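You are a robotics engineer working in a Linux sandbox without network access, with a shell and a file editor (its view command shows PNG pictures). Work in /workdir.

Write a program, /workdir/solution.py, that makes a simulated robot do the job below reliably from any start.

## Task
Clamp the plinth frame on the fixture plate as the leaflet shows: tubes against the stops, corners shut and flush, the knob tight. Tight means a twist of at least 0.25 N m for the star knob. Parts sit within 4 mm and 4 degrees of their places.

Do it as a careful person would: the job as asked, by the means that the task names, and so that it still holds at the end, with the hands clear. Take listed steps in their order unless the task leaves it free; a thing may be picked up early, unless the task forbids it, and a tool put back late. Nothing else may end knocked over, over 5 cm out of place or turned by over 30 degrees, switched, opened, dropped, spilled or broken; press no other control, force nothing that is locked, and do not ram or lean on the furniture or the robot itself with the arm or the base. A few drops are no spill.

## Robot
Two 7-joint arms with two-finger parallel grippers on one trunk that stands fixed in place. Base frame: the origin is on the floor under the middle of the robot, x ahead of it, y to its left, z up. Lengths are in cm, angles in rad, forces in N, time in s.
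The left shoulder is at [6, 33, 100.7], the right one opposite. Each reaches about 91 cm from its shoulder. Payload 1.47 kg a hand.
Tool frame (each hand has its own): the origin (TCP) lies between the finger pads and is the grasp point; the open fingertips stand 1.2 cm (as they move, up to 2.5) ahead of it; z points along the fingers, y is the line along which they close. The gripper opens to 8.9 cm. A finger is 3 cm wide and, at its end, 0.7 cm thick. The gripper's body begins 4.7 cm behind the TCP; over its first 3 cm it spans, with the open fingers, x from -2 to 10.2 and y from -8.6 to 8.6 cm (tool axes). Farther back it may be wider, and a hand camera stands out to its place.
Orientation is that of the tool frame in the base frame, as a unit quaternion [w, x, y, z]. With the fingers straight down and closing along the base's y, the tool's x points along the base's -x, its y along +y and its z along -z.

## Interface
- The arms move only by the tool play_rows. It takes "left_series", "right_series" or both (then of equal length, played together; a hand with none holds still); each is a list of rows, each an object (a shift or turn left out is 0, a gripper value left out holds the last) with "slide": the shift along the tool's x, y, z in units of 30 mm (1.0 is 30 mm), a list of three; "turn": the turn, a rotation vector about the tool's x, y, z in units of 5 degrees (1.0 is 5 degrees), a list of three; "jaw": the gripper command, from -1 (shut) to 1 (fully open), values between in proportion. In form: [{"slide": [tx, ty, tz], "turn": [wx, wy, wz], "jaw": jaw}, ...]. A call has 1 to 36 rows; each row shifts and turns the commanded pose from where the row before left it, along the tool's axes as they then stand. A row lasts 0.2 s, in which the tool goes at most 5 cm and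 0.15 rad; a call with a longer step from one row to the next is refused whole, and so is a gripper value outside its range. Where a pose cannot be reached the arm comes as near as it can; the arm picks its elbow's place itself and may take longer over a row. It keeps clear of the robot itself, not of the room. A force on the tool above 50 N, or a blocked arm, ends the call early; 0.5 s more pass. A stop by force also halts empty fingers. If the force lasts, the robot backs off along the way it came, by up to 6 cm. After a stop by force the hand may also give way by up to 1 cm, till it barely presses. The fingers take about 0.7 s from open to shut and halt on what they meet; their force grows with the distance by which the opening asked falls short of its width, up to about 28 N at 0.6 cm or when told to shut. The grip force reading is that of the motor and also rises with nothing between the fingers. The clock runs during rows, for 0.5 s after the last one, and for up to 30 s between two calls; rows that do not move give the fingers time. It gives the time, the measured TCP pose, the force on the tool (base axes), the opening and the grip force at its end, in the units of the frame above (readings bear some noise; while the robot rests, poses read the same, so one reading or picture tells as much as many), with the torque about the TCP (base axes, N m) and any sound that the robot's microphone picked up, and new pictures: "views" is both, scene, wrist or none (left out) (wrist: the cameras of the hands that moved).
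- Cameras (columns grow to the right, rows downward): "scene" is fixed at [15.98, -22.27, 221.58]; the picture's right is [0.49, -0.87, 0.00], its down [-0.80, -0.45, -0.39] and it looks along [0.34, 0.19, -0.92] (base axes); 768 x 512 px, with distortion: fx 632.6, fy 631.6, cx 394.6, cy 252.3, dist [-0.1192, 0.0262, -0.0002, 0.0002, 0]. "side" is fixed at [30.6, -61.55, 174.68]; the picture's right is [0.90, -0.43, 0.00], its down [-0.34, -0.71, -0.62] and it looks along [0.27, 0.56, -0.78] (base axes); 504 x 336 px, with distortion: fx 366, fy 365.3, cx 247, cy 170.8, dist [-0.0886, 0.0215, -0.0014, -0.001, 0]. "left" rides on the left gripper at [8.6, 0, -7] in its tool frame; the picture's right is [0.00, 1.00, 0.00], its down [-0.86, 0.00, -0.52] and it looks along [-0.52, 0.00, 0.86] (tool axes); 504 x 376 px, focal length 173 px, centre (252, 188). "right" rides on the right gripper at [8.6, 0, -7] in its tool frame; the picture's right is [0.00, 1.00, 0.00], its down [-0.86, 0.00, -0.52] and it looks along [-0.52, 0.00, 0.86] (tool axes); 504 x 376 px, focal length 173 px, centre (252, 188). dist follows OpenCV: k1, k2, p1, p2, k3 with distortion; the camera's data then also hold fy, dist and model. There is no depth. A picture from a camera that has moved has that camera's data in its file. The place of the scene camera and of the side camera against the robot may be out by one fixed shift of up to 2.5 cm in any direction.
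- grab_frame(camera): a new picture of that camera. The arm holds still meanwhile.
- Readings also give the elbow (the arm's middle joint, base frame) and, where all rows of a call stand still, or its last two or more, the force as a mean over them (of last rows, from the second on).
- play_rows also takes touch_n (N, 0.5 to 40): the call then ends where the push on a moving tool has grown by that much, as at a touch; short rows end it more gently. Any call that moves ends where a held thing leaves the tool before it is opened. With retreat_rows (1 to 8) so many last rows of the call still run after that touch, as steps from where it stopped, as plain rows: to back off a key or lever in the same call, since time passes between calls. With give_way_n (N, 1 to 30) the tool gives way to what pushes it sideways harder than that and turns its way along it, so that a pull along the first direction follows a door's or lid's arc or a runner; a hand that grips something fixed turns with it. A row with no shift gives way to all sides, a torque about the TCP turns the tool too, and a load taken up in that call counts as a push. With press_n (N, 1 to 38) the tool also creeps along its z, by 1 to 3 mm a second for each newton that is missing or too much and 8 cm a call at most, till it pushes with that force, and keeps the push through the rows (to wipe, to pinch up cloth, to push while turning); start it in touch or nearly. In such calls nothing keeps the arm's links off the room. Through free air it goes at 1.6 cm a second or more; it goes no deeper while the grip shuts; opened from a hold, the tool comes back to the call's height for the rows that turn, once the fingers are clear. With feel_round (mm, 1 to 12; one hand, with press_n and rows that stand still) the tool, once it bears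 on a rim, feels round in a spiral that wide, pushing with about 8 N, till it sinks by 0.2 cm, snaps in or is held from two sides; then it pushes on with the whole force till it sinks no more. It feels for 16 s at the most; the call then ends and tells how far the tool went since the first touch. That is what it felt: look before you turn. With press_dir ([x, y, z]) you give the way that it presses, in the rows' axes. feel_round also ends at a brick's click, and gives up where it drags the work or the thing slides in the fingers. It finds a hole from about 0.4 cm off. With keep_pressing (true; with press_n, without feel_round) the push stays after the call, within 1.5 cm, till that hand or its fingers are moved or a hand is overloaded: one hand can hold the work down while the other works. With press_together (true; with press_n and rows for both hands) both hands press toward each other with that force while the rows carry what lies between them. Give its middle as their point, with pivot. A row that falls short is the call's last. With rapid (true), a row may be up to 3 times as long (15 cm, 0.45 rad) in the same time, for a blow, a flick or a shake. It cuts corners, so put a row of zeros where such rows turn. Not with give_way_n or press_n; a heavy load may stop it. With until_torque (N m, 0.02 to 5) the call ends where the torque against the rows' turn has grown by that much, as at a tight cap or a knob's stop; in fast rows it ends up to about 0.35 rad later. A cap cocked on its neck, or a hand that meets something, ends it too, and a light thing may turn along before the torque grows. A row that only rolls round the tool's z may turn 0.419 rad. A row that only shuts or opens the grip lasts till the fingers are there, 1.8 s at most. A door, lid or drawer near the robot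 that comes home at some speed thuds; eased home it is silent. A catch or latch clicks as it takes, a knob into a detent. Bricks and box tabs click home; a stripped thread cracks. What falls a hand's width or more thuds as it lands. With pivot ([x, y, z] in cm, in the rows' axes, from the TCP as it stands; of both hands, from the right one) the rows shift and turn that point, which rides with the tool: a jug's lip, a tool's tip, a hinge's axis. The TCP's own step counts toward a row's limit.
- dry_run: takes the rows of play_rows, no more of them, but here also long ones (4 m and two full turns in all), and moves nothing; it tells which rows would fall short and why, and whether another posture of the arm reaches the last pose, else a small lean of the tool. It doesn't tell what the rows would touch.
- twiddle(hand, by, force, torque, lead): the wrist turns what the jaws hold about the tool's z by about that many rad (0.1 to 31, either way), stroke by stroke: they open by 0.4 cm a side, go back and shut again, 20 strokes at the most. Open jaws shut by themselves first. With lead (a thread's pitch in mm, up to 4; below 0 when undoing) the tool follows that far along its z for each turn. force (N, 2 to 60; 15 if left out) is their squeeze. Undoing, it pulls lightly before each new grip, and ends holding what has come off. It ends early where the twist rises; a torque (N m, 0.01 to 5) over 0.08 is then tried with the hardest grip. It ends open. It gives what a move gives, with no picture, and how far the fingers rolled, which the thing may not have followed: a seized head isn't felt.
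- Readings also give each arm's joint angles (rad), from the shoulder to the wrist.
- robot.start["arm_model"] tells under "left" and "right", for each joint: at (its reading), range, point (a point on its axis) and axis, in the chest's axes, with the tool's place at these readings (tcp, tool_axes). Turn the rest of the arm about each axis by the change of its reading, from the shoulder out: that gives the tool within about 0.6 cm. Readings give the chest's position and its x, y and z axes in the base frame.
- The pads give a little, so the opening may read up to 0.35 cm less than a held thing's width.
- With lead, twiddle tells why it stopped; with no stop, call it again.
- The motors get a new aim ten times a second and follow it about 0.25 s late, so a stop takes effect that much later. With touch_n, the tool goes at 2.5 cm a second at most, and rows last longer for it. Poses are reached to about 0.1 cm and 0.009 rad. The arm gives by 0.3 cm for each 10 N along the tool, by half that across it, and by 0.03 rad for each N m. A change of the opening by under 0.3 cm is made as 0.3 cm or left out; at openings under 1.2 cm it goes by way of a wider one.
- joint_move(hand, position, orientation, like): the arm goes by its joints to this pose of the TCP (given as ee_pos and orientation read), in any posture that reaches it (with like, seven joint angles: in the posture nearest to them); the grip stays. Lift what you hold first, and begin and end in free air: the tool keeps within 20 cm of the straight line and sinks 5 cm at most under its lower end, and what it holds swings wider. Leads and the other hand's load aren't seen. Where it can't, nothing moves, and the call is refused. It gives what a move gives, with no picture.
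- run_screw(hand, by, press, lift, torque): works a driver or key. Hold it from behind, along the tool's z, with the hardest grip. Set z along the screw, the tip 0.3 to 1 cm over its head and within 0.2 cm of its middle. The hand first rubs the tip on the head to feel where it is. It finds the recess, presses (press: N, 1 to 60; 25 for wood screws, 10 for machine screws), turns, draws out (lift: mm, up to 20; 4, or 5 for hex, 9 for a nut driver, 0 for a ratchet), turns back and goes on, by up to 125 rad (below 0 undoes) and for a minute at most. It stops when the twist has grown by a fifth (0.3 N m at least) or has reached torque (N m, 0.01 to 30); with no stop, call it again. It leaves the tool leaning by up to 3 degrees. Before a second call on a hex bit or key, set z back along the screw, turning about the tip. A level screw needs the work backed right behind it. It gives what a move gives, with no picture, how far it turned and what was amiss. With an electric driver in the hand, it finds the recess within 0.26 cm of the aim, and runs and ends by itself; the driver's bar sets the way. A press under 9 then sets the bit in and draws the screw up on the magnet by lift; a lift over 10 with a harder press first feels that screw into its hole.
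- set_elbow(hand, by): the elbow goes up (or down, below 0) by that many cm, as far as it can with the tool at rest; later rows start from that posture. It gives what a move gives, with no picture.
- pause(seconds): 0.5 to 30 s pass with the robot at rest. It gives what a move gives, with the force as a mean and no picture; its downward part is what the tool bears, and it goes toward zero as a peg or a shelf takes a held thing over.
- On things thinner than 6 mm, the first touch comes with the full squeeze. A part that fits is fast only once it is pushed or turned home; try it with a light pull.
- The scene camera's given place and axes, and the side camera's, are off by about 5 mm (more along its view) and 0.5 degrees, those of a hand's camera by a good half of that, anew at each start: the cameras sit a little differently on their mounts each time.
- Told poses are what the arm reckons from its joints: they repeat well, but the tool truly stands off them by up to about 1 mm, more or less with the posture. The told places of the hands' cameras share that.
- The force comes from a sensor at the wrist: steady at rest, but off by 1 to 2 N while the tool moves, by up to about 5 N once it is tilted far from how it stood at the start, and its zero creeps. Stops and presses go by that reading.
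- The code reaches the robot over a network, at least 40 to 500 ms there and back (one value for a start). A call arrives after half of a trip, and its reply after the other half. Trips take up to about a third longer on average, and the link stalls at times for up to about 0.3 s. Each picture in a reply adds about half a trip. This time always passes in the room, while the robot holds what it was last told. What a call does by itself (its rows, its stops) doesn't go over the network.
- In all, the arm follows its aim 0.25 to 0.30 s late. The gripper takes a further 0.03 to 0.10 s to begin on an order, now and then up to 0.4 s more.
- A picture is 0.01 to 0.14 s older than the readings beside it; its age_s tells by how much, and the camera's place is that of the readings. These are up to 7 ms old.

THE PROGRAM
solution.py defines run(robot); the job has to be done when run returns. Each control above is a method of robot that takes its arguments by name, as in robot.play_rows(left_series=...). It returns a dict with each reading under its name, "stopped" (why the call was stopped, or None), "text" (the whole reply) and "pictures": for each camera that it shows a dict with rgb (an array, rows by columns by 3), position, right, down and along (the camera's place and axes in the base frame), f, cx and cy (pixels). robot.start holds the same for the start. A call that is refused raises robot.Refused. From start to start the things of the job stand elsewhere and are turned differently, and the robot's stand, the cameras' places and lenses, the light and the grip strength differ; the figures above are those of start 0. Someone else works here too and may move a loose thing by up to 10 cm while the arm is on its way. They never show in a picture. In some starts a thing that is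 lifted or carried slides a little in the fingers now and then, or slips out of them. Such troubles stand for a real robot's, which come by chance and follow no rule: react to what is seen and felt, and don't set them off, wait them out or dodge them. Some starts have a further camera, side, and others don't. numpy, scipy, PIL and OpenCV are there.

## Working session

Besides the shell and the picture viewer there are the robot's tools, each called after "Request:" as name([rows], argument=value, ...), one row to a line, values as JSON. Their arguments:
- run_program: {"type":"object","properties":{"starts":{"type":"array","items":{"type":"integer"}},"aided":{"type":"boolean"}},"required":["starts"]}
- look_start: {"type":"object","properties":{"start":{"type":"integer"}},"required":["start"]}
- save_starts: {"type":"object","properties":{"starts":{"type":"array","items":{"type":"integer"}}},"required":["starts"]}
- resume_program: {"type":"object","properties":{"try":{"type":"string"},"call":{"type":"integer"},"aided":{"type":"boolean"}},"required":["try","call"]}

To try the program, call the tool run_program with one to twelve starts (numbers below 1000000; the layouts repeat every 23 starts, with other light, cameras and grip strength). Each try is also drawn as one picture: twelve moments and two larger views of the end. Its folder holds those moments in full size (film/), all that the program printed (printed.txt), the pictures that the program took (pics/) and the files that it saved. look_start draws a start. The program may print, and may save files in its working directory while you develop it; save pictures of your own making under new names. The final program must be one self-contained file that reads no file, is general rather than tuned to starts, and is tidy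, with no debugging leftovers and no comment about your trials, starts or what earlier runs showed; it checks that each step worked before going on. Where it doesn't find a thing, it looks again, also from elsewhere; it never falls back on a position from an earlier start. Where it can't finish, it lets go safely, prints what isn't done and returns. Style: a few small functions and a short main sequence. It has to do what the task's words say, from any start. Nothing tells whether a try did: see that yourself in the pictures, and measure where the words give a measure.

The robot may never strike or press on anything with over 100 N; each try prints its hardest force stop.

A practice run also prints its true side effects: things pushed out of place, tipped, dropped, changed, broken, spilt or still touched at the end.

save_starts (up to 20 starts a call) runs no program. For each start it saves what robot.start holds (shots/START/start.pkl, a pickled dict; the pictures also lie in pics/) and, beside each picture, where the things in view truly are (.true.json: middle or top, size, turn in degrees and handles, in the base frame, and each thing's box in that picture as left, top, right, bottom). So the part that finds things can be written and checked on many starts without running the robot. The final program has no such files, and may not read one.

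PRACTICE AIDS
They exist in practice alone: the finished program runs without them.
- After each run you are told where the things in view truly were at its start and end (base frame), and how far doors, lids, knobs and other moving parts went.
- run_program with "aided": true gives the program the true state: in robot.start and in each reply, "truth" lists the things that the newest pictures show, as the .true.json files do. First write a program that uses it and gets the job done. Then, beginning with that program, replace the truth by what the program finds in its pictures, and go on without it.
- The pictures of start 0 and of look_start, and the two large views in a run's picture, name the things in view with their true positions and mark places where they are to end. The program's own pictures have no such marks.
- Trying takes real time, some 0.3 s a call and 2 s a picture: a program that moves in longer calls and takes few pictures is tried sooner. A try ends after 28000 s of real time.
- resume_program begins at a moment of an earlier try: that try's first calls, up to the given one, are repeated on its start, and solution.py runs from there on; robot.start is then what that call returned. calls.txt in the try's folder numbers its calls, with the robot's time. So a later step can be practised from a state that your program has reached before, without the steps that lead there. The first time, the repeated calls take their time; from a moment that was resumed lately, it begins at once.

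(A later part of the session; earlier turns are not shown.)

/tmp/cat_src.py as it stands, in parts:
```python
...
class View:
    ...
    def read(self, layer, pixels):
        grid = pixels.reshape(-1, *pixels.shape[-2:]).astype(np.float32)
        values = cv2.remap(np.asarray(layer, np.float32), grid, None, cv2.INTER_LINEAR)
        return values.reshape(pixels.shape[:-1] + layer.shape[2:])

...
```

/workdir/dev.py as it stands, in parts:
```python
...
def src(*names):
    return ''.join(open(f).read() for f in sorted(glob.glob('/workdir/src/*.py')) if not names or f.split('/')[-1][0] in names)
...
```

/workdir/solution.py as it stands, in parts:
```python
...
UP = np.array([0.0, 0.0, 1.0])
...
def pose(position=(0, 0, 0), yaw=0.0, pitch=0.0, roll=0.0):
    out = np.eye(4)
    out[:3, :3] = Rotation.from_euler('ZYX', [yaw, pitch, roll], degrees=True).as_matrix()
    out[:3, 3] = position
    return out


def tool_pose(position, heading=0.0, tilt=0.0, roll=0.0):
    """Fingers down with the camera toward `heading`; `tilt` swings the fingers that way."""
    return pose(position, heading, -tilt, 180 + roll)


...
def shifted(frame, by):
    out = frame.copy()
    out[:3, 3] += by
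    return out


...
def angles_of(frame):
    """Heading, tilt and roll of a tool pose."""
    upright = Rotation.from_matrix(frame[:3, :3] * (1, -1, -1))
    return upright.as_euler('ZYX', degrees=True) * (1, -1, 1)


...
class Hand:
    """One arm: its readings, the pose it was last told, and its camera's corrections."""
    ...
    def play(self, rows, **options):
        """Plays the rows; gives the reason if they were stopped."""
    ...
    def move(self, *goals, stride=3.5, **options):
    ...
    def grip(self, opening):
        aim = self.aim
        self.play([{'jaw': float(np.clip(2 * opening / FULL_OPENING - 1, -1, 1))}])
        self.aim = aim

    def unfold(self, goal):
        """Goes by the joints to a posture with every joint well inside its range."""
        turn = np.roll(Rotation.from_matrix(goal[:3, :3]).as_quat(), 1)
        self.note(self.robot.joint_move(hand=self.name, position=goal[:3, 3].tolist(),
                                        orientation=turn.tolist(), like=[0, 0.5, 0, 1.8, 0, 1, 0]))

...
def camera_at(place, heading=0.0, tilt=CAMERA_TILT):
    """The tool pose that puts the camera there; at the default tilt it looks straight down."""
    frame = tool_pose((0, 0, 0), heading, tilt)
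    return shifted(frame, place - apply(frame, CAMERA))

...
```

```bash
cd /workdir; cat ex6.py; cat t_stock.py; ls runs v | head -120; cat runs/009_start3/printed.txt | head -150
```

```text
import pickle
np.set_printoptions(suppress=True,precision=2,linewidth=200)
def T(h,name=None):
    return [t for t in h.reply['truth'] if name is None or t['name']==name]
def say(h,tag,full=False):
    print(f"[{h.reply['time_s']:.1f}] {tag}: {h.name} pos {h.pose[:3,3]} ang {angles_of(h.pose)} F {h.force} M {h.reply[h.name+'_moment']} w {h.opening} gf {h.reply[h.name+'_finger_force']} stop={h.reply['stopped']}")
    if full: print('   TEXT',[l for l in h.reply['text'].split('\n') if not l.startswith(('left_','right_','chest','time'))])
N=[0]
def snap(h,tag):
    rep=h.robot.grab_frame(camera=h.name); pic=rep['pictures'][h.name]; h.reply=dict(h.reply,truth=rep['truth'])
    N[0]+=1; n=f'{N[0]:02d}_{tag}'
    pickle.dump((pic,rep.get('truth'),h.pose,h.opening,h.mount,h.wood,h.plate),open(n+'.pkl','wb')); cv2.imwrite(n+'.png',pic['rgb'][...,::-1])
def near(h,name,p):
    t=min(T(h,name),key=lambda t:np.linalg.norm(np.array(t['centre'][:2])-p[:2])); return t
def show(h,name,p):
    t=near(h,name,np.array(p)); print('   truth',name,t['centre'],t['yaw'],t['tilt'])
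def setup(robot):
    L,R=Hand(robot,'left'),Hand(robot,'right'); parts={}
    for h in (L,R): h.unfold(tool_pose((56,38*h.side,97)))
    for h,ps in ((L,[((50,28,104),0,31),((80,37,104),0,31),((62,10,102),0,31),((60,6,97),-85,31),((66,16,98),50,0)]),(R,[((50,-14,104),0,31),((80,-26,104),0,31),((62,0,102),0,31),((60,4,97),85,31),((64,-6,98),-30,0)])):
        vs=[]
        for p in ps:
            h.move(camera_at(*p)); vs.append(h.look())
            for t in robot.grab_frame(camera=h.name)['truth']: parts[tuple(t['centre'])]=t
        h.wood=wood_colour(vs[:3])
        for v in vs: v.sort_colours(h.wood)
        vs=[vs[0]]+vs[2:]
        h.plate,h.mount,e=calibrate(vs,find_plate(vs[:2])); print(h.plate[:3,3],yaw_of(h.plate),h.mount,e)
        h.move(tool_pose((50,38*h.side,97)))
    return L,R,list(parts.values())
def pick(h,g,w,tag,back=4):
    hover=g@pose((0,0,-back)); hi=hover.copy(); hi[2,3]=92; cur=h.aim.copy(); cur[2,3]=max(92,cur[2,3])
    h.grip(w); h.move(cur,hi,hover); snap(h,tag+'_hover')
    h.move(g,stride=1,touch_n=6); say(h,'down')
    h.grip(0); say(h,'shut')
    h.move(shifted(h.aim,(0,0,4)),stride=1.5); say(h,'lift'); snap(h,tag+'_held')
    h.move(shifted(h.aim,(0,0,90-h.aim[2,3])))
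def leave(h,w,tag):
    h.grip(w); h.move(h.aim@pose((0,0,-5))); snap(h,tag+'_left'); h.move(shifted(h.aim,(0,0,91-h.aim[2,3])))
def run(robot):
    L,R,parts=setup(robot)
    P=lambda n:sorted([t for t in parts if t['name']==n],key=lambda t:t['centre'][0])
    for t in parts: print(t['name'],t['centre'],t['yaw'])
    holes=[(7.5,-7.5),(2.5,-12.5),(2.5,12.5),(7.5,7.5)]
    for i,(t,hole) in enumerate(zip(P('locating stop'),holes)):
        c=np.array(t['centre']); tilt=[0,0,25,30][i]; hd=[0,0,0,0][i]
        g=tool_pose(c+(0,0,1.2),hd,tilt)@pose((0,0,-1.3))
        pick(R,g,4.5,f'stop{i}')
        inhand=inv(g)@pose(c,hd)
        tgt=apply(R.plate,(*hole,0.6))+[(0,0,0),(0.15,0,0),(0,0.25,0),(0,0,0)][i]
        goal=pose(tgt,[-30,-30,30,30][i])@inv(inhand)
        R.move(shifted(goal,(0,0,9)),shifted(goal,(0,0,2.6))); say(R,'above'); snap(R,f'stop{i}_above'); show(R,'locating stop',tgt); print(tgt)
        R.move(shifted(goal,(0,0,-.3)),stride=.2,touch_n=6); say(R,'in',1); print(goal[:3,3])
        if R.pose[2,3]>goal[2,3]+.2:
            R.play([{}]*3,press_n=15,feel_round=5,press_dir=(R.pose[:3,:3].T@-UP).tolist()); say(R,'feel',1)
        leave(R,4.5,f'stop{i}'); show(R,'locating stop',tgt)
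    R.move(tool_pose((50,-38,97)))
    def tube(t,goal,hd,off,pushes,tag):
        c=np.array(t['centre']); y=wrap(t['yaw'],180)
        tilt=0 if c[0]<72 else 15
        g=pose(c,y)@tool_pose((off,0,0),0,tilt)@pose((0,0,-1.8+(0 if tilt==0 else -.3)))
        pick(L,g,4,tag); inhand=inv(g)@pose(c,y)
        go=L.plate@pose((*goal,1),hd)@inv(inhand); st=shifted(go,-.3*np.sum(pushes,0))
        L.move(shifted(st,(0,0,8)),shifted(st,(0,0,1))); say(L,'above'); snap(L,tag+'_above')
        L.move(shifted(st,(0,0,-.3)),stride=.1,touch_n=4); say(L,'set'); print(st[:3,3])
        L.move(shifted(L.aim,(0,0,.15)))
        for p in pushes:
            L.move(shifted(L.aim,.6*np.array(p)),stride=.05,touch_n=4); say(L,'push'); print(go[:3,3])
        L.move(shifted(L.aim,(0,0,-.3)),stride=.05,touch_n=4); say(L,'set')
        leave(L,3.2,tag); show(L,t['name'],go[:3,3])
        L.move(camera_at(apply(L.plate,(-3,0,20)))); snap(L,tag+'_top')
    lo,sh=P('long tube'),P('short tube')
    tube(lo[0],(5.25,0),-90,1.2,[(1,0,0)],'long0')
    tube(sh[0],(.1,10.25),0,-1.3,[(0,1,0),(1,0,0)],'short0')
    tube(sh[1],(.1,-10.25),0,-1.3,[(0,-1,0),(1,0,0)],'short1')
    tube(lo[1],(-5.05,0),-90,1.2,[(1,0,0)],'long1')
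    L.move(tool_pose((50,38,97)))
    t=P('clamp bar')[0]; c=np.array(t['centre']); y=wrap(t['yaw']+90,180)
    g=pose(c,y)@tool_pose((0,0,0),0,10)@pose((0,0,-2.35))
    pick(R,g,4.5,'bar'); inhand=inv(g)@pose(c,y)
    go=R.plate@pose((0,0,2.6))@inv(inhand)
    R.move(shifted(go,(0,0,7)),shifted(go,(0,0,3))); snap(R,'bar_above'); show(R,'clamp bar',go[:3,3])
    R.move(shifted(go,(0,0,-.3)),stride=.2,touch_n=5); say(R,'in',1); print(go[:3,3])
    if R.pose[2,3]>go[2,3]+.3:
        R.play([{}]*3,press_n=10,feel_round=4,press_dir=(R.pose[:3,:3].T@-UP).tolist()); say(R,'feel',1)
    leave(R,4,'bar'); show(R,'clamp bar',go[:3,3])
    t=P('star knob')[0]; c=np.array(t['centre']); y=wrap(t['yaw'],60)
    g=tool_pose((c[0],c[1],77.3),y,0)
    pick(R,g,6,'knob')
    go=tool_pose(apply(R.plate,(0,0,4.3+3.3)),0,0)
    R.move(shifted(go,(0,0,4)),shifted(go,(0,0,.8))); say(R,'above'); snap(R,'knob_above'); show(R,'star knob',go[:3,3])
    R.move(shifted(go,(0,0,-1)),stride=.1,touch_n=5); say(R,'in',1); print(go[:3,3]); snap(R,'knob_on'); show(R,'star knob',go[:3,3])
    for i in range(4):
        R.note(robot.twiddle(hand='right',by=15,force=15,torque=0.4,lead=1.5)); say(R,'twiddle',1); snap(R,'knob_tw'); show(R,'star knob',go[:3,3])
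    leave(R,6,'knob')
    R.move(camera_at(apply(R.plate,(-3,0,20)))); snap(R,'end')
    for t in T(R): print(t)
from dev import *
import sys
loadsrc(globals(),'a','b','c','d','e')
def cen(p): return apply(p.pose,UP*p.kind.height/2)
for s in map(int,sys.argv[1:]):
    V,T,plate=ready(s,globals()); t0=time.time()
    views=[V[a+str(i)] for a in 'LR' for i in range(4)]
    TP=[p for p in (truth_part(t,globals()) for t in T) if p]
    b=Bench(plate); b.take_stock(views); line=[]
    for r in b.fixtures+b.loose:
        tp=[p for p in TP if p.kind is r.kind and p.upright==r.upright]
        p=min(tp,key=lambda p:np.linalg.norm(cen(r)-cen(p))) if tp else None
        e=np.linalg.norm(cen(r)-cen(p)) if p else 99
        ax=(lambda q: yaw_of(q.pose) if q.upright else np.degrees(np.arctan2(q.pose[1,2],q.pose[0,2])))
        a=0 if p is None or (r.kind is STOP and r.upright) else wrap(ax(r)-ax(p),{RACK:90,STOP:360}.get(r.kind,r.kind.period))
        line.append('%s %.2f/%.2f/%.0f'%(r.kind.name[:3],r.score,e,a))
    print(s,len(b.loose),' '.join(line),'%.1fs'%(time.time()-t0),flush=True)
    H=b.heights(); im=cv2.applyColorMap(np.clip((H-74)*28,0,255).astype(np.uint8),cv2.COLORMAP_TURBO); im[~b.top&(H==74)]=0
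    im[(b.clutter>74)&(np.indices(H.shape).sum(0)%4==0)]=255
    cv2.imwrite(f'v/h{s}.png',im[::-1,::-1][:,60:])
    pickle.dump(([(p.kind.name,p.pose) for p in b.fixtures],[(p.kind.name,p.pose) for p in b.loose],b.clutter,b.top,plate),open(f'v/bench{s}.pkl','wb'))
runs:
003_start0
004_start0
005_start13
006_start4
007_start0
007_start1
007_start10
007_start11
007_start2
007_start3
007_start4
007_start5
007_start6
007_start7
007_start8
007_start9
008_start12
008_start13
008_start14
008_start15
008_start16
008_start17
008_start18
008_start19
008_start20
008_start21
008_start22
009_start3

v:
bench0.pkl
bench1.pkl
bench10.pkl
bench11.pkl
bench12.pkl
bench13.pkl
bench14.pkl
bench15.pkl
bench16.pkl
bench17.pkl
bench18.pkl
bench19.pkl
bench2.pkl
bench20.pkl
bench21.pkl
bench22.pkl
bench3.pkl
bench4.pkl
bench5.pkl
bench6.pkl
bench7.pkl
bench8.pkl
bench9.pkl
cal.pkl
cal13.pkl
h0.png
h1.png
h10.png
h11.png
h12.png
h13.png
h14.png
h15.png
h16.png
h17.png
h18.png
h19.png
h2.png
h20.png
h21.png
h22.png
h3.png
h4.png
h5.png
h6.png
h7.png
h8.png
h9.png
l.png
leaf0.png
m.png
m2.png
o1.txt
o2.txt
scenes0.png
scenes1.png
scenes2.png
scenes3.png
[61.44  5.96 78.05] 0.16769471870556404 [-0.01  0.34 -0.07  0.   -0.   -0.  ] 0.013945897660413209
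[61.48  5.97 77.93] -0.19077172385253935 [ 0.24  0.13 -0.26 -0.   -0.   -0.  ] 0.012690883477072428
locating stop [69.2, -20.7, 76.9] -90.0
locating stop [73.0, -12.6, 76.5] 92.0
locating stop [69.2, -26.3, 76.9] -90.0
locating stop [80.2, -21.8, 76.5] -83.0
long tube [49.8, 26.1, 75.0] -176.0
short tube [54.7, 40.5, 75.0] -58.0
short tube [78.4, 39.5, 75.0] 175.0
long tube [66.4, 31.2, 75.0] 0.0
clamp bar [48.8, -19.6, 74.6] -163.0
star knob [56.9, -19.2, 75.3] -127.0
push cap [55.5, 47.5, 74.8] -90.0
ball handle [61.5, 47.0, 76.5] -90.0
square stop rack [72.0, -23.5, 75.2] -90.0
angle stop [68.5, 46.0, 76.5] -90.0
bending lever [60.7, 53.5, 76.2] 0.0
short stop rack [71.0, 46.0, 75.0] -90.0
tall stop [73.5, 46.0, 77.3] -90.0
leaflet [87.4, 6.0, 87.3] -90.0
[61.3] down: right pos [ 69.1  -20.76  79.4 ] ang [-0.34 -0.11 -0.  ] F [-0.1  0.1  0. ] M [-0.01, -0.02, 0.0] w 4.49 gf 0.0 stop=None
[62.4] shut: right pos [ 69.1  -20.77  79.39] ang [-0.34 -0.11 -0.  ] F [-0.6 -0.1  0.1] M [-0.02, -0.04, 0.0] w 2.5 gf 28.0 stop=None
[63.6] lift: right pos [ 69.12 -20.73  83.36] ang [-0.34 -0.11 -0.  ] F [-0.3  0.1 -2.3] M [-0.02, -0.04, 0.0] w 2.5 gf 27.9 stop=None
[68.0] above: right pos [69.03 -1.59 83.65] ang [-30.02   0.22   0.06] F [ 0.1  0.9 -0.9] M [-0.11, 0.0, 0.01] w 2.5 gf 27.9 stop=None
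   truth locating stop [69.0, -1.7, 81.0] -120.0 0
[68.95 -1.56 78.53]
[70.4] in: right pos [68.93 -1.51 82.82] ang [-29.91   0.03  -0.11] F [-1.  1. -2.] M [0.06, 0.0, 0.0] w 2.5 gf 27.8 stop=stopped in row 7 (right hand): the force on the tool changed by as much as was asked; the commanded pose now lies on the row's line, as far along as the tool got
   TEXT ["right joints allow a turn about the tool's z of: [2.269, -4.189]", "stopped in row 7 (right hand): the force on the tool changed by as much as was asked; the commanded pose now lies on the row's line, as far along as the tool got"]
[68.95 -1.56 81.03]
[77.2] feel: right pos [68.82 -1.54 80.97] ang [-30.39   1.35   0.72] F [ 0.2  1.2 -0.3] M [0.01, -0.01, 0.01] w 2.5 gf 27.7 stop=stopped in row 3 (right hand): it sank and bears again, or is held from two sides; the commanded pose is now the measured one
   TEXT ["right joints allow a turn about the tool's z of: [2.269, -4.363]", 'the right tool went since the first touch: [-0.1, -0.01, -0.02]', 'stopped in row 3 (right hand): it sank and bears again, or is held from two sides; the commanded pose is now the measured one']
   truth locating stop [69.0, -1.5, 78.5] -120.0 0
[87.9] down: right pos [ 69.27 -26.26  79.34] ang [0.34 0.11 0.11] F [-0.1  0.   0. ] M [-0.02, -0.01, 0.01] w 4.52 gf 0.0 stop=None
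[89.2] shut: right pos [ 69.26 -26.27  79.33] ang [0.34 0.11 0.11] F [-0.3 -0.4 -0.1] M [-0.01, -0.02, 0.0] w 2.5 gf 27.6 stop=None
[90.8] lift: right pos [ 69.3  -26.28  83.38] ang [0.34 0.11 0.11] F [-0.5 -0.3 -2. ] M [0.06, -0.08, -0.01] w 2.5 gf 27.5 stop=None
[94.5] above: right pos [64.06 -6.5  83.53] ang [-29.55  -0.     0.  ] F [-0.4  0.  -2. ] M [0.0, -0.06, -0.01] w 2.5 gf 28.2 stop=None
   truth locating stop [64.0, -6.4, 81.1] -120.0 0
[64.08 -6.54 78.53]
[98.4] in: right pos [64.08 -6.56 80.94] ang [-30.02  -0.     0.  ] F [-1.3 -0.6  1.4] M [-0.03, -0.03, 0.02] w 2.5 gf 27.6 stop=None
   TEXT ["right joints allow a turn about the tool's z of: [2.443, -4.363]"]
[64.08 -6.54 81.03]
   truth locating stop [64.0, -6.5, 78.5] -120.0 0
[108.8] down: right pos [ 72.49 -12.59  78.95] ang [-0.06 25.18  0.25] F [ 1.3 -1.   0.3] M [0.14, 0.21, 0.13] w 4.52 gf 0.1 stop=None
[110.1] shut: right pos [ 72.46 -12.61  78.92] ang [-0.05 25.07  0.25] F [ 1.4 -1.   0.4] M [0.14, 0.21, 0.13] w 2.5 gf 27.9 stop=None
[111.4] lift: right pos [ 72.44 -12.56  82.87] ang [-0.05 25.07  0.25] F [ 1.3 -0.6 -1.4] M [0.08, 0.2, 0.09] w 2.5 gf 27.9 stop=None
[116.0] above: right pos [63.57 18.44 83.62] ang [30.22 25.44 -0.17] F [ 0.7 -0.2 -0.8] M [-0.01, 0.14, 0.06] w 2.5 gf 27.9 stop=None
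   truth locating stop [63.9, 18.7, 81.2] 122.0 1
[64.02 18.71 78.53]
[118.4] in: right pos [63.6  18.5  82.88] ang [30.34 25.43 -0.2 ] F [ 0.8 -0.5  0.9] M [0.0, 0.15, 0.07] w 2.5 gf 27.6 stop=stopped in row 8 (right hand): the force on the tool changed by as much as was asked; the commanded pose now lies on the row's line, as far along as the tool got
   TEXT ["right joints allow a turn about the tool's z of: [3.142, -3.665]", "stopped in row 8 (right hand): the force on the tool changed by as much as was asked; the commanded pose now lies on the row's line, as far along as the tool got"]
[63.54 18.44 80.91]
[124.0] feel: right pos [63.55 18.21 80.83] ang [30.2  25.98  0.05] F [0.5 0.3 2.6] M [-0.07, 0.15, 0.04] w 2.5 gf 28.2 stop=stopped in row 3 (right hand): it sank and bears again, or is held from two sides; the commanded pose is now the measured one
   TEXT ["right joints allow a turn about the tool's z of: [3.142, -3.84]", 'the right tool went since the first touch: [0.06, -0.29, -2.06]', 'stopped in row 3 (right hand): it sank and bears again, or is held from two sides; the commanded pose is now the measured one']
   truth locating stop [64.0, 18.5, 78.5] 124.0 0
[135.1] down: right pos [ 79.6  -21.79  78.82] ang [-0.13 30.02  0.03] F [ 2.  -1.2  0.3] M [0.16, 0.3, 0.15] w 4.52 gf 0.0 stop=None
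[136.2] shut: right pos [ 79.56 -21.81  78.74] ang [-0.13 30.02  0.03] F [ 1.9 -0.9  0.4] M [0.09, 0.26, 0.12] w 2.5 gf 27.9 stop=None
[137.5] lift: right pos [ 79.54 -21.78  82.74] ang [-0.13 29.91  0.03] F [ 1.8 -0.7 -1.3] M [0.1, 0.26, 0.12] w 2.5 gf 28.1 stop=None
[142.4] above: right pos [68.53 13.17 83.58] ang [30.17 30.24 -0.11] F [ 1.2  0.3 -0.4] M [-0.07, 0.24, 0.07] w 2.5 gf 27.8 stop=None
   truth locating stop [69.0, 13.5, 81.3] -53.0 0
[69.   13.44 78.53]
[144.7] in: right pos [68.49 13.17 82.62] ang [30.05 30.24 -0.07] F [ 1.   0.1 -0.7] M [-0.04, 0.2, 0.06] w 2.5 gf 27.6 stop=stopped in row 7 (right hand): the force on the tool changed by as much as was asked; the commanded pose now lies on the row's line, as far along as the tool got
   TEXT ["right joints allow a turn about the tool's z of: [3.316, -3.665]", "stopped in row 7 (right hand): the force on the tool changed by as much as was asked; the commanded pose now lies on the row's line, as far along as the tool got"]
[68.44 13.12 80.85]
[152.1] feel: right pos [68.37 13.1  80.82] ang [29.71 32.26 -0.15] F [1.3 0.2 0.8] M [0.04, 0.19, 0.09] w 2.5 gf 27.3 stop=stopped in row 3 (right hand): it sank and bears again, or is held from two sides; the commanded pose is now the measured one
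   TEXT ["right joints allow a turn about the tool's z of: [3.316, -3.84]", 'the right tool went since the first touch: [-0.13, -0.04, 0.0]', 'stopped in row 3 (right hand): it sank and bears again, or is held from two sides; the commanded pose is now the measured one']
   truth locating stop [69.0, 13.5, 78.5] -53.0 0
[165.8] down: left pos [51.03 26.15 76.82] ang [ 3.55 -0.01 -0.23] F [ 0.1 -0.4  0.4] M [0.06, -0.01, 0.01] w 4.02 gf 0.1 stop=None
[166.9] shut: left pos [51.01 26.15 76.81] ang [ 3.55 -0.01 -0.23] F [-0.2 -0.1  0.3] M [0.03, -0.08, 0.0] w 1.99 gf 28.4 stop=None
[168.2] lift: left pos [50.9  26.16 80.81] ang [ 3.55 -0.   -0.11] F [ 0.  -0.3 -1.9] M [0.04, -0.03, -0.02] w 1.99 gf 27.8 stop=None
[174.6] above: left pos [66.32  4.61 81.99] ang [-90.08   0.4    0.08] F [ 0.1 -0.3 -1.7] M [0.03, 0.0, -0.01] w 1.99 gf 27.4 stop=None
[178.6] set: left pos [66.33  4.62 80.8 ] ang [-90.     0.08   0.08] F [ 0.  -0.6  0.4] M [0.07, 0.0, -0.02] w 1.99 gf 27.7 stop=stopped in row 14 (left hand): the force on the tool changed by as much as was asked; the commanded pose now lies on the row's line, as far along as the tool got
[66.39  4.78 80.85]
[182.8] push: left pos [66.79  4.59 80.9 ] ang [-90.     0.08   0.08] F [-0.9 -0.6 -1.7] M [0.08, 0.0, 0.06] w 1.99 gf 28.0 stop=stopped in row 12 (left hand): the force on the tool changed by as much as was asked; the commanded pose now lies on the row's line, as far along as the tool got
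[66.69  4.78 80.85]
[184.9] set: left pos [66.76  4.59 80.79] ang [-90.     0.08  -0.08] F [ 0.  -0.3 -2. ] M [0.02, 0.01, 0.0] w 1.99 gf 28.0 stop=stopped in row 6 (left hand): the force on the tool changed by as much as was asked; the commanded pose now lies on the row's line, as far along as the tool got
   truth long tube [66.8, 5.8, 79.0] 90.0 0
[202.3] down: left pos [54.05 41.62 76.82] ang [-57.9    0.15   0.21] F [-0.2 -0.2  0.5] M [0.03, -0.02, 0.0] w 3.98 gf 0.1 stop=None
[203.3] shut: left pos [54.04 41.64 76.83] ang [-57.9    0.15   0.21] F [-0.2 -0.8  0.6] M [0.11, 0.02, 0.0] w 1.99 gf 27.7 stop=None
[204.6] lift: left pos [54.01 41.62 80.84] ang [-57.9    0.15   0.21] F [ 0.3 -0.3 -0.6] M [0.06, 0.04, -0.02] w 1.99 gf 27.7 stop=None
[209.0] above: left pos [59.98 15.96 81.86] ang [ 0.23  0.11 -0.23] F [-0.3 -0.1 -0.2] M [0.04, -0.04, 0.0] w 1.99 gf 28.0 stop=None
[212.9] set: left pos [60.   15.95 80.83] ang [ 0.23  0.11 -0.11] F [-0.1 -0.4  0.4] M [0.07, -0.04, -0.01] w 1.99 gf 27.7 stop=stopped in row 14 (left hand): the force on the tool changed by as much as was asked; the commanded pose now lies on the row's line, as far along as the tool got
[59.91 15.91 80.85]
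[217.4] push: left pos [59.95 16.29 80.94] ang [ 0.11  0.11 -0.11] F [ 0.1 -1.8 -0.2] M [0.04, 0.02, -0.06] w 1.99 gf 28.2 stop=stopped in row 13 (left hand): the force on the tool changed by as much as was asked; the commanded pose now lies on the row's line, as far along as the tool got
[60.21 16.21 80.85]
[220.1] push: left pos [60.27 16.28 80.92] ang [ 0.11  0.11 -0.11] F [-0.4 -1.6 -0.2] M [0.02, -0.02, -0.06] w 1.99 gf 27.8 stop=stopped in row 10 (left hand): the force on the tool changed by as much as was asked; the commanded pose now lies on the row's line, as far along as the tool got
[60.21 16.21 80.85]
[222.1] set: left pos [60.28 16.29 80.82] ang [ 0.11  0.11 -0.11] F [-0.7 -1.1  0.4] M [0.05, -0.06, -0.04] w 1.99 gf 27.3 stop=stopped in row 6 (left hand): the force on the tool changed by as much as was asked; the commanded pose now lies on the row's line, as far along as the tool got
   truth short tube [61.6, 16.3, 79.0] 0.0 0
[235.5] down: left pos [76.46 39.67 76.92] ang [-4.85 15.08 -0.05] F [ 0.  -0.3  0.4] M [0.06, -0.01, 0.01] w 4.02 gf 0.1 stop=None
[236.8] shut: left pos [76.46 39.67 76.92] ang [-4.85 15.08 -0.05] F [-0.6 -0.3  0.8] M [0.05, 0.02, 0.02] w 1.99 gf 27.2 stop=None
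[238.1] lift: left pos [76.49 39.7  80.99] ang [-4.85 15.08 -0.05] F [-0.2 -0.3 -0.4] M [0.08, -0.03, 0.01] w 1.99 gf 27.7 stop=None
[243.5] above: left pos [59.6  -4.19 82.43] ang [ 0.25 15.51 -0.15] F [ 0. -1.  4.] M [0.1, -0.24, 0.0] w 1.99 gf 27.8 stop=None
[247.3] set: left pos [59.52 -4.05 81.37] ang [ 0.25 15.17 -0.15] F [ 0.  -0.6  1.1] M [0.03, -0.01, 0.03] w 1.99 gf 28.0 stop=stopped in row 15 (left hand): the force on the tool changed by as much as was asked; the commanded pose now lies on the row's line, as far along as the tool got
[59.43 -3.99 81.08]
[251.3] push: left pos [59.5  -4.41 81.62] ang [ 0.44 14.93  0.17] F [0.3 2.5 0.2] M [0.11, -0.03, 0.14] w 1.99 gf 28.1 stop=None
[59.73 -4.29 81.08]
[254.6] push: left pos [59.92 -4.45 81.56] ang [ 0.64 14.82  0.38] F [-0.4  2.3  0.2] M [0.09, -0.06, 0.12] w 1.99 gf 27.8 stop=stopped in row 13 (left hand): the force on the tool changed by as much as was asked; the commanded pose now lies on the row's line, as far along as the tool got
[59.73 -4.29 81.08]
[255.9] set: left pos [59.91 -4.47 81.54] ang [ 0.86 14.82  0.47] F [-0.4  2.2  0.3] M [0.15, -0.03, 0.12] w 1.99 gf 27.9 stop=stopped in row 3 (left hand): the force on the tool changed by as much as was asked; the commanded pose now lies on the row's line, as far along as the tool got
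   truth short tube [61.8, -4.4, 80.0] -177.0 14
[268.3] down: left pos [67.54 31.16 76.8 ] ang [-0.23 -0.11 -0.  ] F [-0.1 -0.4  0.5] M [0.05, -0.03, -0.01] w 4.02 gf 0.0 stop=None
[269.6] shut: left pos [67.54 31.18 76.81] ang [ 0.34 -0.11  0.  ] F [-0.2 -0.3  0.3] M [0.08, -0.21, 0.02] w 1.99 gf 27.4 stop=None
[270.9] lift: left pos [67.53 31.14 80.74] ang [ 0.34 -0.11  0.  ] F [ 0.   0.  -1.7] M [0.0, -0.04, -0.01] w 1.99 gf 27.8 stop=None
[276.2] above: left pos [56.18  4.72 82.02] ang [-89.68   0.4   -0.08] F [-0.4 -0.8 -1.5] M [0.08, -0.07, 0.0] w 1.99 gf 28.0 stop=None
[280.2] set: left pos [56.15  4.72 80.82] ang [-89.59   0.08  -0.24] F [ 0.1 -0.3 -0.8] M [0.12, -0.01, 0.01] w 1.99 gf 27.6 stop=stopped in row 14 (left hand): the force on the tool changed by as much as was asked; the commanded pose now lies on the row's line, as far along as the tool got
[56.09  4.75 80.85]
[284.7] push: left pos [56.62  4.71 80.97] ang [-89.11   0.24  -0.41] F [-1.8 -0.3 -1.1] M [0.06, 0.02, 0.2] w 1.99 gf 28.5 stop=stopped in row 13 (left hand): the force on the tool changed by as much as was asked; the commanded pose now lies on the row's line, as far along as the tool got
[56.39  4.75 80.85]
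[286.9] set: left pos [56.58  4.73 80.81] ang [-89.35   0.08  -0.24] F [ 0.   0.  -1.6] M [-0.02, -0.01, -0.01] w 1.99 gf 28.2 stop=stopped in row 6 (left hand): the force on the tool changed by as much as was asked; the commanded pose now lies on the row's line, as far along as the tool got
   truth long tube [56.6, 5.9, 79.0] -89.0 0
[305.5] down: right pos [ 48.81 -19.2   76.98] ang [-72.94   9.94   0.07] F [-0.1 -0.4 -0.2] M [0.04, -0.03, 0.03] w 4.52 gf 0.3 stop=None
[306.8] shut: right pos [ 48.79 -19.2   77.  ] ang [-72.95  10.03   0.14] F [-0.7 -0.6  0.9] M [0.11, -0.02, 0.02] w 2.5 gf 27.9 stop=None
[308.1] lift: right pos [ 48.78 -19.19  81.03] ang [-72.95   9.87   0.16] F [-0.1 -0.6 -3.2] M [0.07, -0.02, 0.02] w 2.5 gf 28.3 stop=None
   truth clamp bar [61.6, 6.0, 83.4] -90.0 0
[317.7] in: right pos [61.15  5.99 82.99] ang [-0.37  9.98  0.26] F [ 0.1  0.  -2.2] M [0.01, 0.02, 0.03] w 2.5 gf 27.6 stop=stopped in row 17 (right hand): the force on the tool changed by as much as was asked; the commanded pose now lies on the row's line, as far along as the tool got
   TEXT ["right joints allow a turn about the tool's z of: [2.793, -4.189]", "stopped in row 17 (right hand): the force on the tool changed by as much as was asked; the commanded pose now lies on the row's line, as far along as the tool got"]
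[61.07  5.97 82.84]
   truth clamp bar [61.6, 6.0, 80.6] -90.0 0
[328.2] down: right pos [ 56.93 -19.25  77.44] ang [-6.77  0.37 -0.44] F [-0.9  0.1  0.1] M [-0.02, -0.15, 0.01] w 5.97 gf 0.1 stop=None
[329.9] shut: right pos [ 56.95 -19.23  77.43] ang [-6.77  0.37 -0.44] F [-0.8  0.1  0.4] M [-0.02, -0.14, 0.01] w 3.71 gf 27.5 stop=None
[331.2] lift: right pos [ 56.9  -19.19  81.44] ang [-6.77  0.37 -0.44] F [-0.9  0.1 -0.4] M [-0.03, -0.13, 0.01] w 3.71 gf 28.0 stop=None
[335.3] above: right pos [61.44  5.99 86.23] ang [ 0.34  0.23 -0.34] F [-0.5 -0.1 -0.5] M [0.0, -0.08, 0.02] w 3.71 gf 28.5 stop=None
   truth star knob [61.4, 6.0, 84.2] -120.0 0
[337.9] in: right pos [61.53  5.99 85.53] ang [ 0.23  0.34 -0.34] F [1.  0.8 0.1] M [-0.01, -0.13, 0.0] w 3.71 gf 27.4 stop=stopped in row 9 (right hand): the force on the tool changed by as much as was asked; the commanded pose now lies on the row's line, as far along as the tool got
   TEXT ["right joints allow a turn about the tool's z of: [2.443, -4.014]", "stopped in row 9 (right hand): the force on the tool changed by as much as was asked; the commanded pose now lies on the row's line, as far along as the tool got"]
[61.48  5.97 85.53]
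   truth star knob [61.5, 6.0, 83.4] -120.0 0
[401.5] twiddle: right pos [61.47  6.04 85.19] ang [39.99  0.22 -1.42] F [-0.6  0.2  0.1] M [-0.04, -0.11, 0.0] w 5.54 gf 0.0 stop=None
   TEXT ['fingers rolled: 14.992', 'strokes: 7']
   truth star knob [61.5, 6.0, 83.1] 100.0 0
[457.2] twiddle: right pos [61.51  6.06 84.82] ang [-99.98   0.39   1.17] F [-0.7  0.5  0. ] M [-0.08, -0.13, 0.02] w 5.54 gf 0.0 stop=None
   TEXT ['fingers rolled: 14.992', 'strokes: 6']
   truth star knob [61.5, 6.0, 82.7] -40.0 0
[504.6] twiddle: right pos [61.5   6.02 84.6 ] ang [45.43  0.02 -1.13] F [-0.8  0.7  0.2] M [-0.12, -0.13, 0.01] w 5.54 gf 0.1 stop=the twist at the wrist rose to the torque asked for
   TEXT ['fingers rolled: 7.697', 'strokes: 5', 'stopped: the twist at the wrist rose to the torque asked for']
   truth star knob [61.5, 6.0, 82.5] -137.0 0
[517.0] twiddle: right pos [61.55  6.03 84.57] ang [40.96  0.09 -0.4 ] F [-1.   0.3  0.2] M [-0.07, -0.16, 0.0] w 5.62 gf 0.0 stop=the twist at the wrist rose to the torque asked for
   TEXT ['fingers rolled: 0.017', 'strokes: 2', 'stopped: the twist at the wrist rose to the torque asked for']
   truth star knob [61.5, 6.0, 82.5] -139.0 0
{'name': 'locating stop', 'centre': [69.0, -1.5, 78.5], 'size': [2.5, 2.5, 5.0], 'yaw': -120.0, 'tilt': 0, 'foot_top_z': [76.0, 81.0]}
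{'name': 'locating stop', 'centre': [64.0, 18.5, 78.5], 'size': [2.5, 2.5, 5.0], 'yaw': 124.0, 'tilt': 0, 'foot_top_z': [76.0, 81.0]}
{'name': 'locating stop', 'centre': [64.0, -6.5, 78.5], 'size': [2.5, 2.5, 5.0], 'yaw': -124.0, 'tilt': 0, 'foot_top_z': [76.0, 81.0]}
{'name': 'locating stop', 'centre': [69.0, 13.5, 78.5], 'size': [2.5, 2.5, 5.0], 'yaw': -52.0, 'tilt': 0, 'foot_top_z': [76.0, 81.0]}
{'name': 'long tube', 'centre': [66.8, 5.8, 79.0], 'size': [22.4, 2.0, 2.0], 'yaw': 90.0, 'tilt': 0, 'foot_top_z': [78.0, 80.0]}
{'name': 'short tube', 'centre': [61.6, 16.3, 79.0], 'size': [8.3, 2.0, 2.0], 'yaw': 0.0, 'tilt': 0, 'foot_top_z': [78.0, 80.0]}
{'name': 'short tube', 'centre': [62.2, -4.4, 80.1], 'size': [8.3, 2.0, 2.0], 'yaw': -177.0, 'tilt': 15, 'foot_top_z': [78.0, 82.1]}
{'name': 'long tube', 'centre': [56.6, 5.9, 79.0], 'size': [22.4, 2.0, 2.0], 'yaw': -89.0, 'tilt': 0, 'foot_top_z': [78.0, 80.0]}
{'name': 'clamp bar', 'centre': [61.6, 6.0, 80.6], 'size': [2.5, 12.8, 1.2], 'yaw': -90.0, 'tilt': 0, 'foot_top_z': [80.0, 81.2]}
{'name': 'star knob', 'centre': [61.5, 6.0, 82.5], 'size': [4.2, 3.8, 2.7], 'yaw': -139.0, 'tilt': 0, 'foot_top_z': [81.2, 83.9]}
{'name': 'push cap', 'centre': [55.5, 47.5, 74.8], 'size': [1.8, 1.8, 1.6], 'yaw': -90.0, 'tilt': 0, 'foot_top_z': [74.0, 75.6]}
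```

View /workdir/start0/pics/000_scene.png

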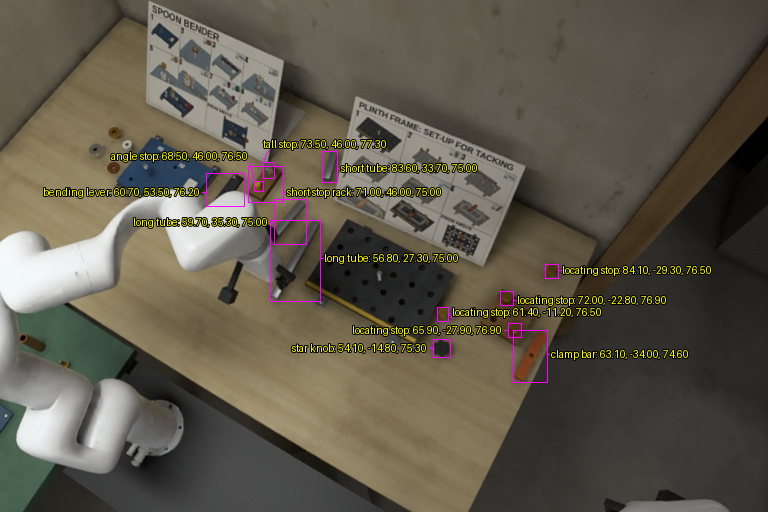

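```bash
cd /workdir; cat mont.py; python3 mont.py v/m.png 3 1.0 v/h0.png v/h4.png v/h5.png v/h22.png v/h17.png v/h6.png v/h13.png v/h14.png v/h16.png; python3 -c "
import cv2; print(cv2.imread('v/m.png').shape)"
```

```text
import sys,cv2,numpy as np
# mont.py out cols scale files...
out,cols,sc=sys.argv[1],int(sys.argv[2]),float(sys.argv[3]); fs=sys.argv[4:]
ims=[]
for f in fs:
    im=cv2.imread(f); im=cv2.resize(im,None,fx=sc,fy=sc,interpolation=cv2.INTER_CUBIC if sc>1 else cv2.INTER_AREA)
    cv2.putText(im,f.split('/')[-1][:-4] if 'runs' not in f else f.split('/')[1][:12]+'/'+f.split('/')[-1][:-4],(3,12),0,0.4,(0,255,255),1); ims.append(im)
H=max(i.shape[0] for i in ims);W=max(i.shape[1] for i in ims)
ims=[cv2.copyMakeBorder(i,0,H-i.shape[0],0,W-i.shape[1],0) for i in ims]
while len(ims)%cols: ims.append(ims[0]*0)
cv2.imwrite(out,np.vstack([np.hstack(ims[i:i+cols]) for i in range(0,len(ims),cols)]))
(936, 1428, 3)
```

View /workdir/v/m.png

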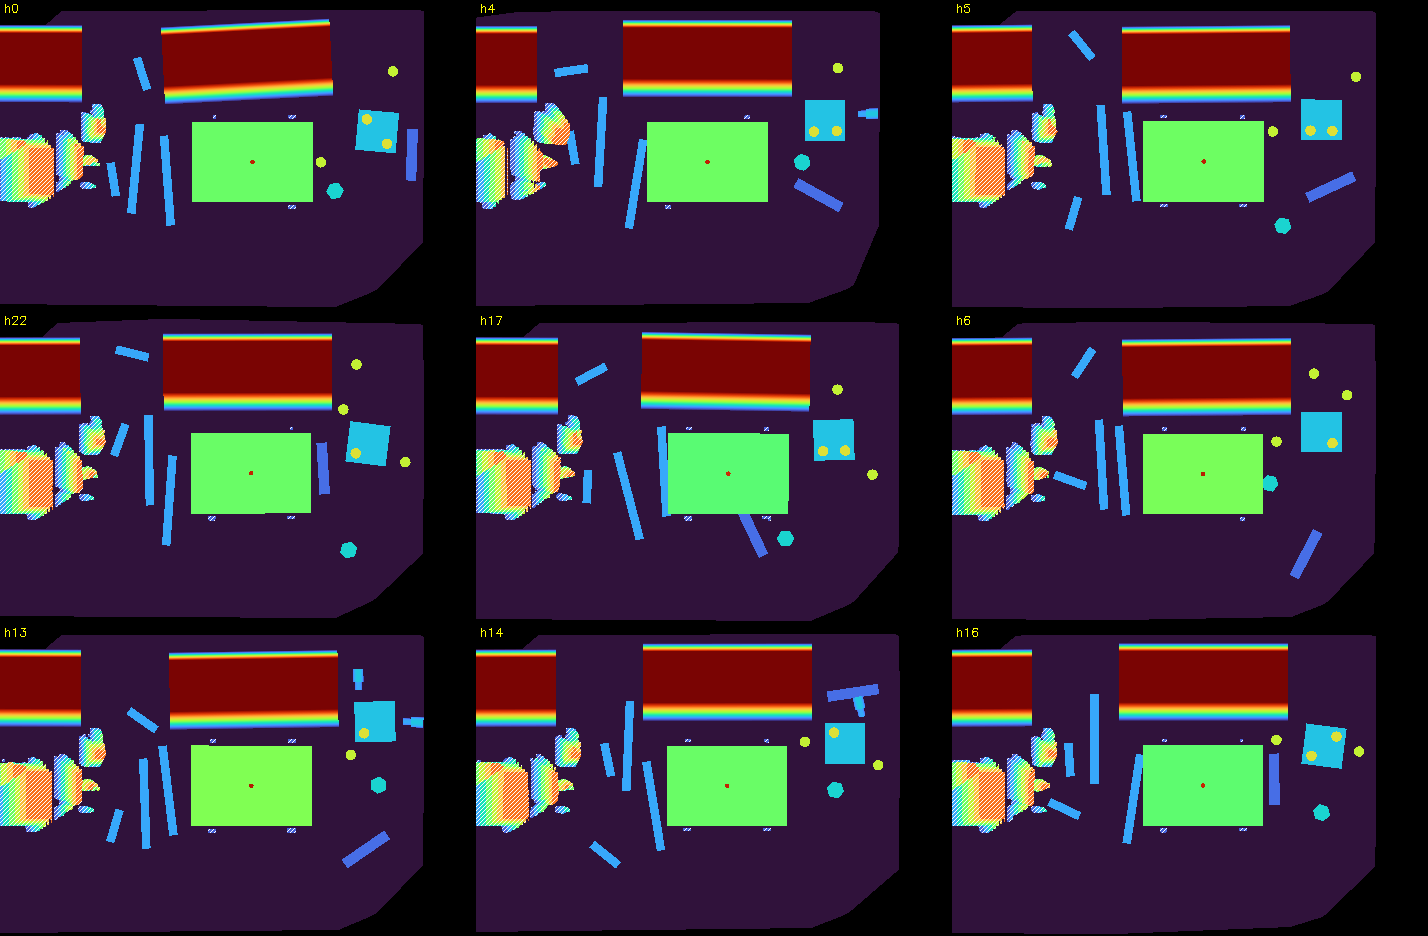

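```bash
cd /workdir; cat > ex7.py <<'EOF'
import pickle
np.set_printoptions(suppress=True,precision=2,linewidth=200)
def say(h,tag):
    print(f"[{h.reply['time_s']:.1f}] {tag}: {h.name} pos {h.pose[:3,3]} ang {angles_of(h.pose)} F {h.force} w {h.opening} stop={(h.reply['stopped'] or '')[:70]}")
def truth(h):
    return h.robot.grab_frame(camera='scene')['truth']+h.robot.grab_frame(camera=h.name)['truth']
def near(h,name,p):
    return min([t for t in truth(h) if t['name']==name],key=lambda t:np.linalg.norm(np.array(t['centre'][:2])-p[:2]))
def drag(h,name,p,heading,tilt,by,off=(0,0),press=8):
    t=near(h,name,np.array(p)); print('before',name,t['centre'],t['yaw'],t['tilt'])
    c=np.array([t['centre'][0]+off[0],t['centre'][1]+off[1],t['foot_top_z'][1]])
    g=tool_pose(c,heading,tilt)@pose((1.5 if tilt>3 else 0,0,-2.47))
    h.grip(0)
    hov=g@pose((0,0,-6)); way=hov.copy(); way[0,3]=min(66,way[0,3]); way[2,3]=90
    h.move(way,shifted(hov,(0,0,2)),shifted(g,(0,0,1))); say(h,'above')
    h.move(shifted(g,(0,0,-.5)),stride=.2,touch_n=3); say(h,'touch'); print(g[:3,3])
    d=(h.pose[:3,:3].T@-UP).tolist()
    h.play([{}]*3,press_n=press,press_dir=d); say(h,'press')
    h.move(shifted(h.aim,(*by,0)),stride=.7,press_n=press,press_dir=d); say(h,'drag')
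    h.aim=h.pose
    h.move(shifted(h.aim,(0,0,2)),stride=1)
    h.move(h.aim@pose((0,0,-6)),way)
    t=near(h,name,c+(*by,0)); print('after',name,t['centre'],t['yaw'],t['tilt'])
def run(robot):
    L,R=Hand(robot,'left'),Hand(robot,'right')
    for h in (L,R): h.unfold(tool_pose((56,38*h.side,97)))
    L.move(camera_at((70,36,104)))
    T=truth(L)+truth(R)
    def has(n,p): return any(t['name']==n and np.linalg.norm(np.array(t['centre'][:2])-p)<3 for t in T)
    if has('short tube',(91.5,35.8)) and has('clamp bar',(62,-12)):
        drag(L,'short tube',(91.5,35.8),0,50,(-8,2))
        drag(R,'clamp bar',(62,-12),0,0,(0,-3))
        drag(R,'star knob',(42,-18),0,0,(0,-5))
    else:
        drag(L,'long tube',(62,22),0,0,(0,4),off=(0,0.3))
        drag(R,'clamp bar',(46,-1),0,0,(-5,0),off=(-1.5,-.7),press=5)
EOF
python3 -c "
from dev import *
open('solution.py','w').write(src('a','b','c','f')+open('ex7.py').read())"
```

```text
(no output)
```

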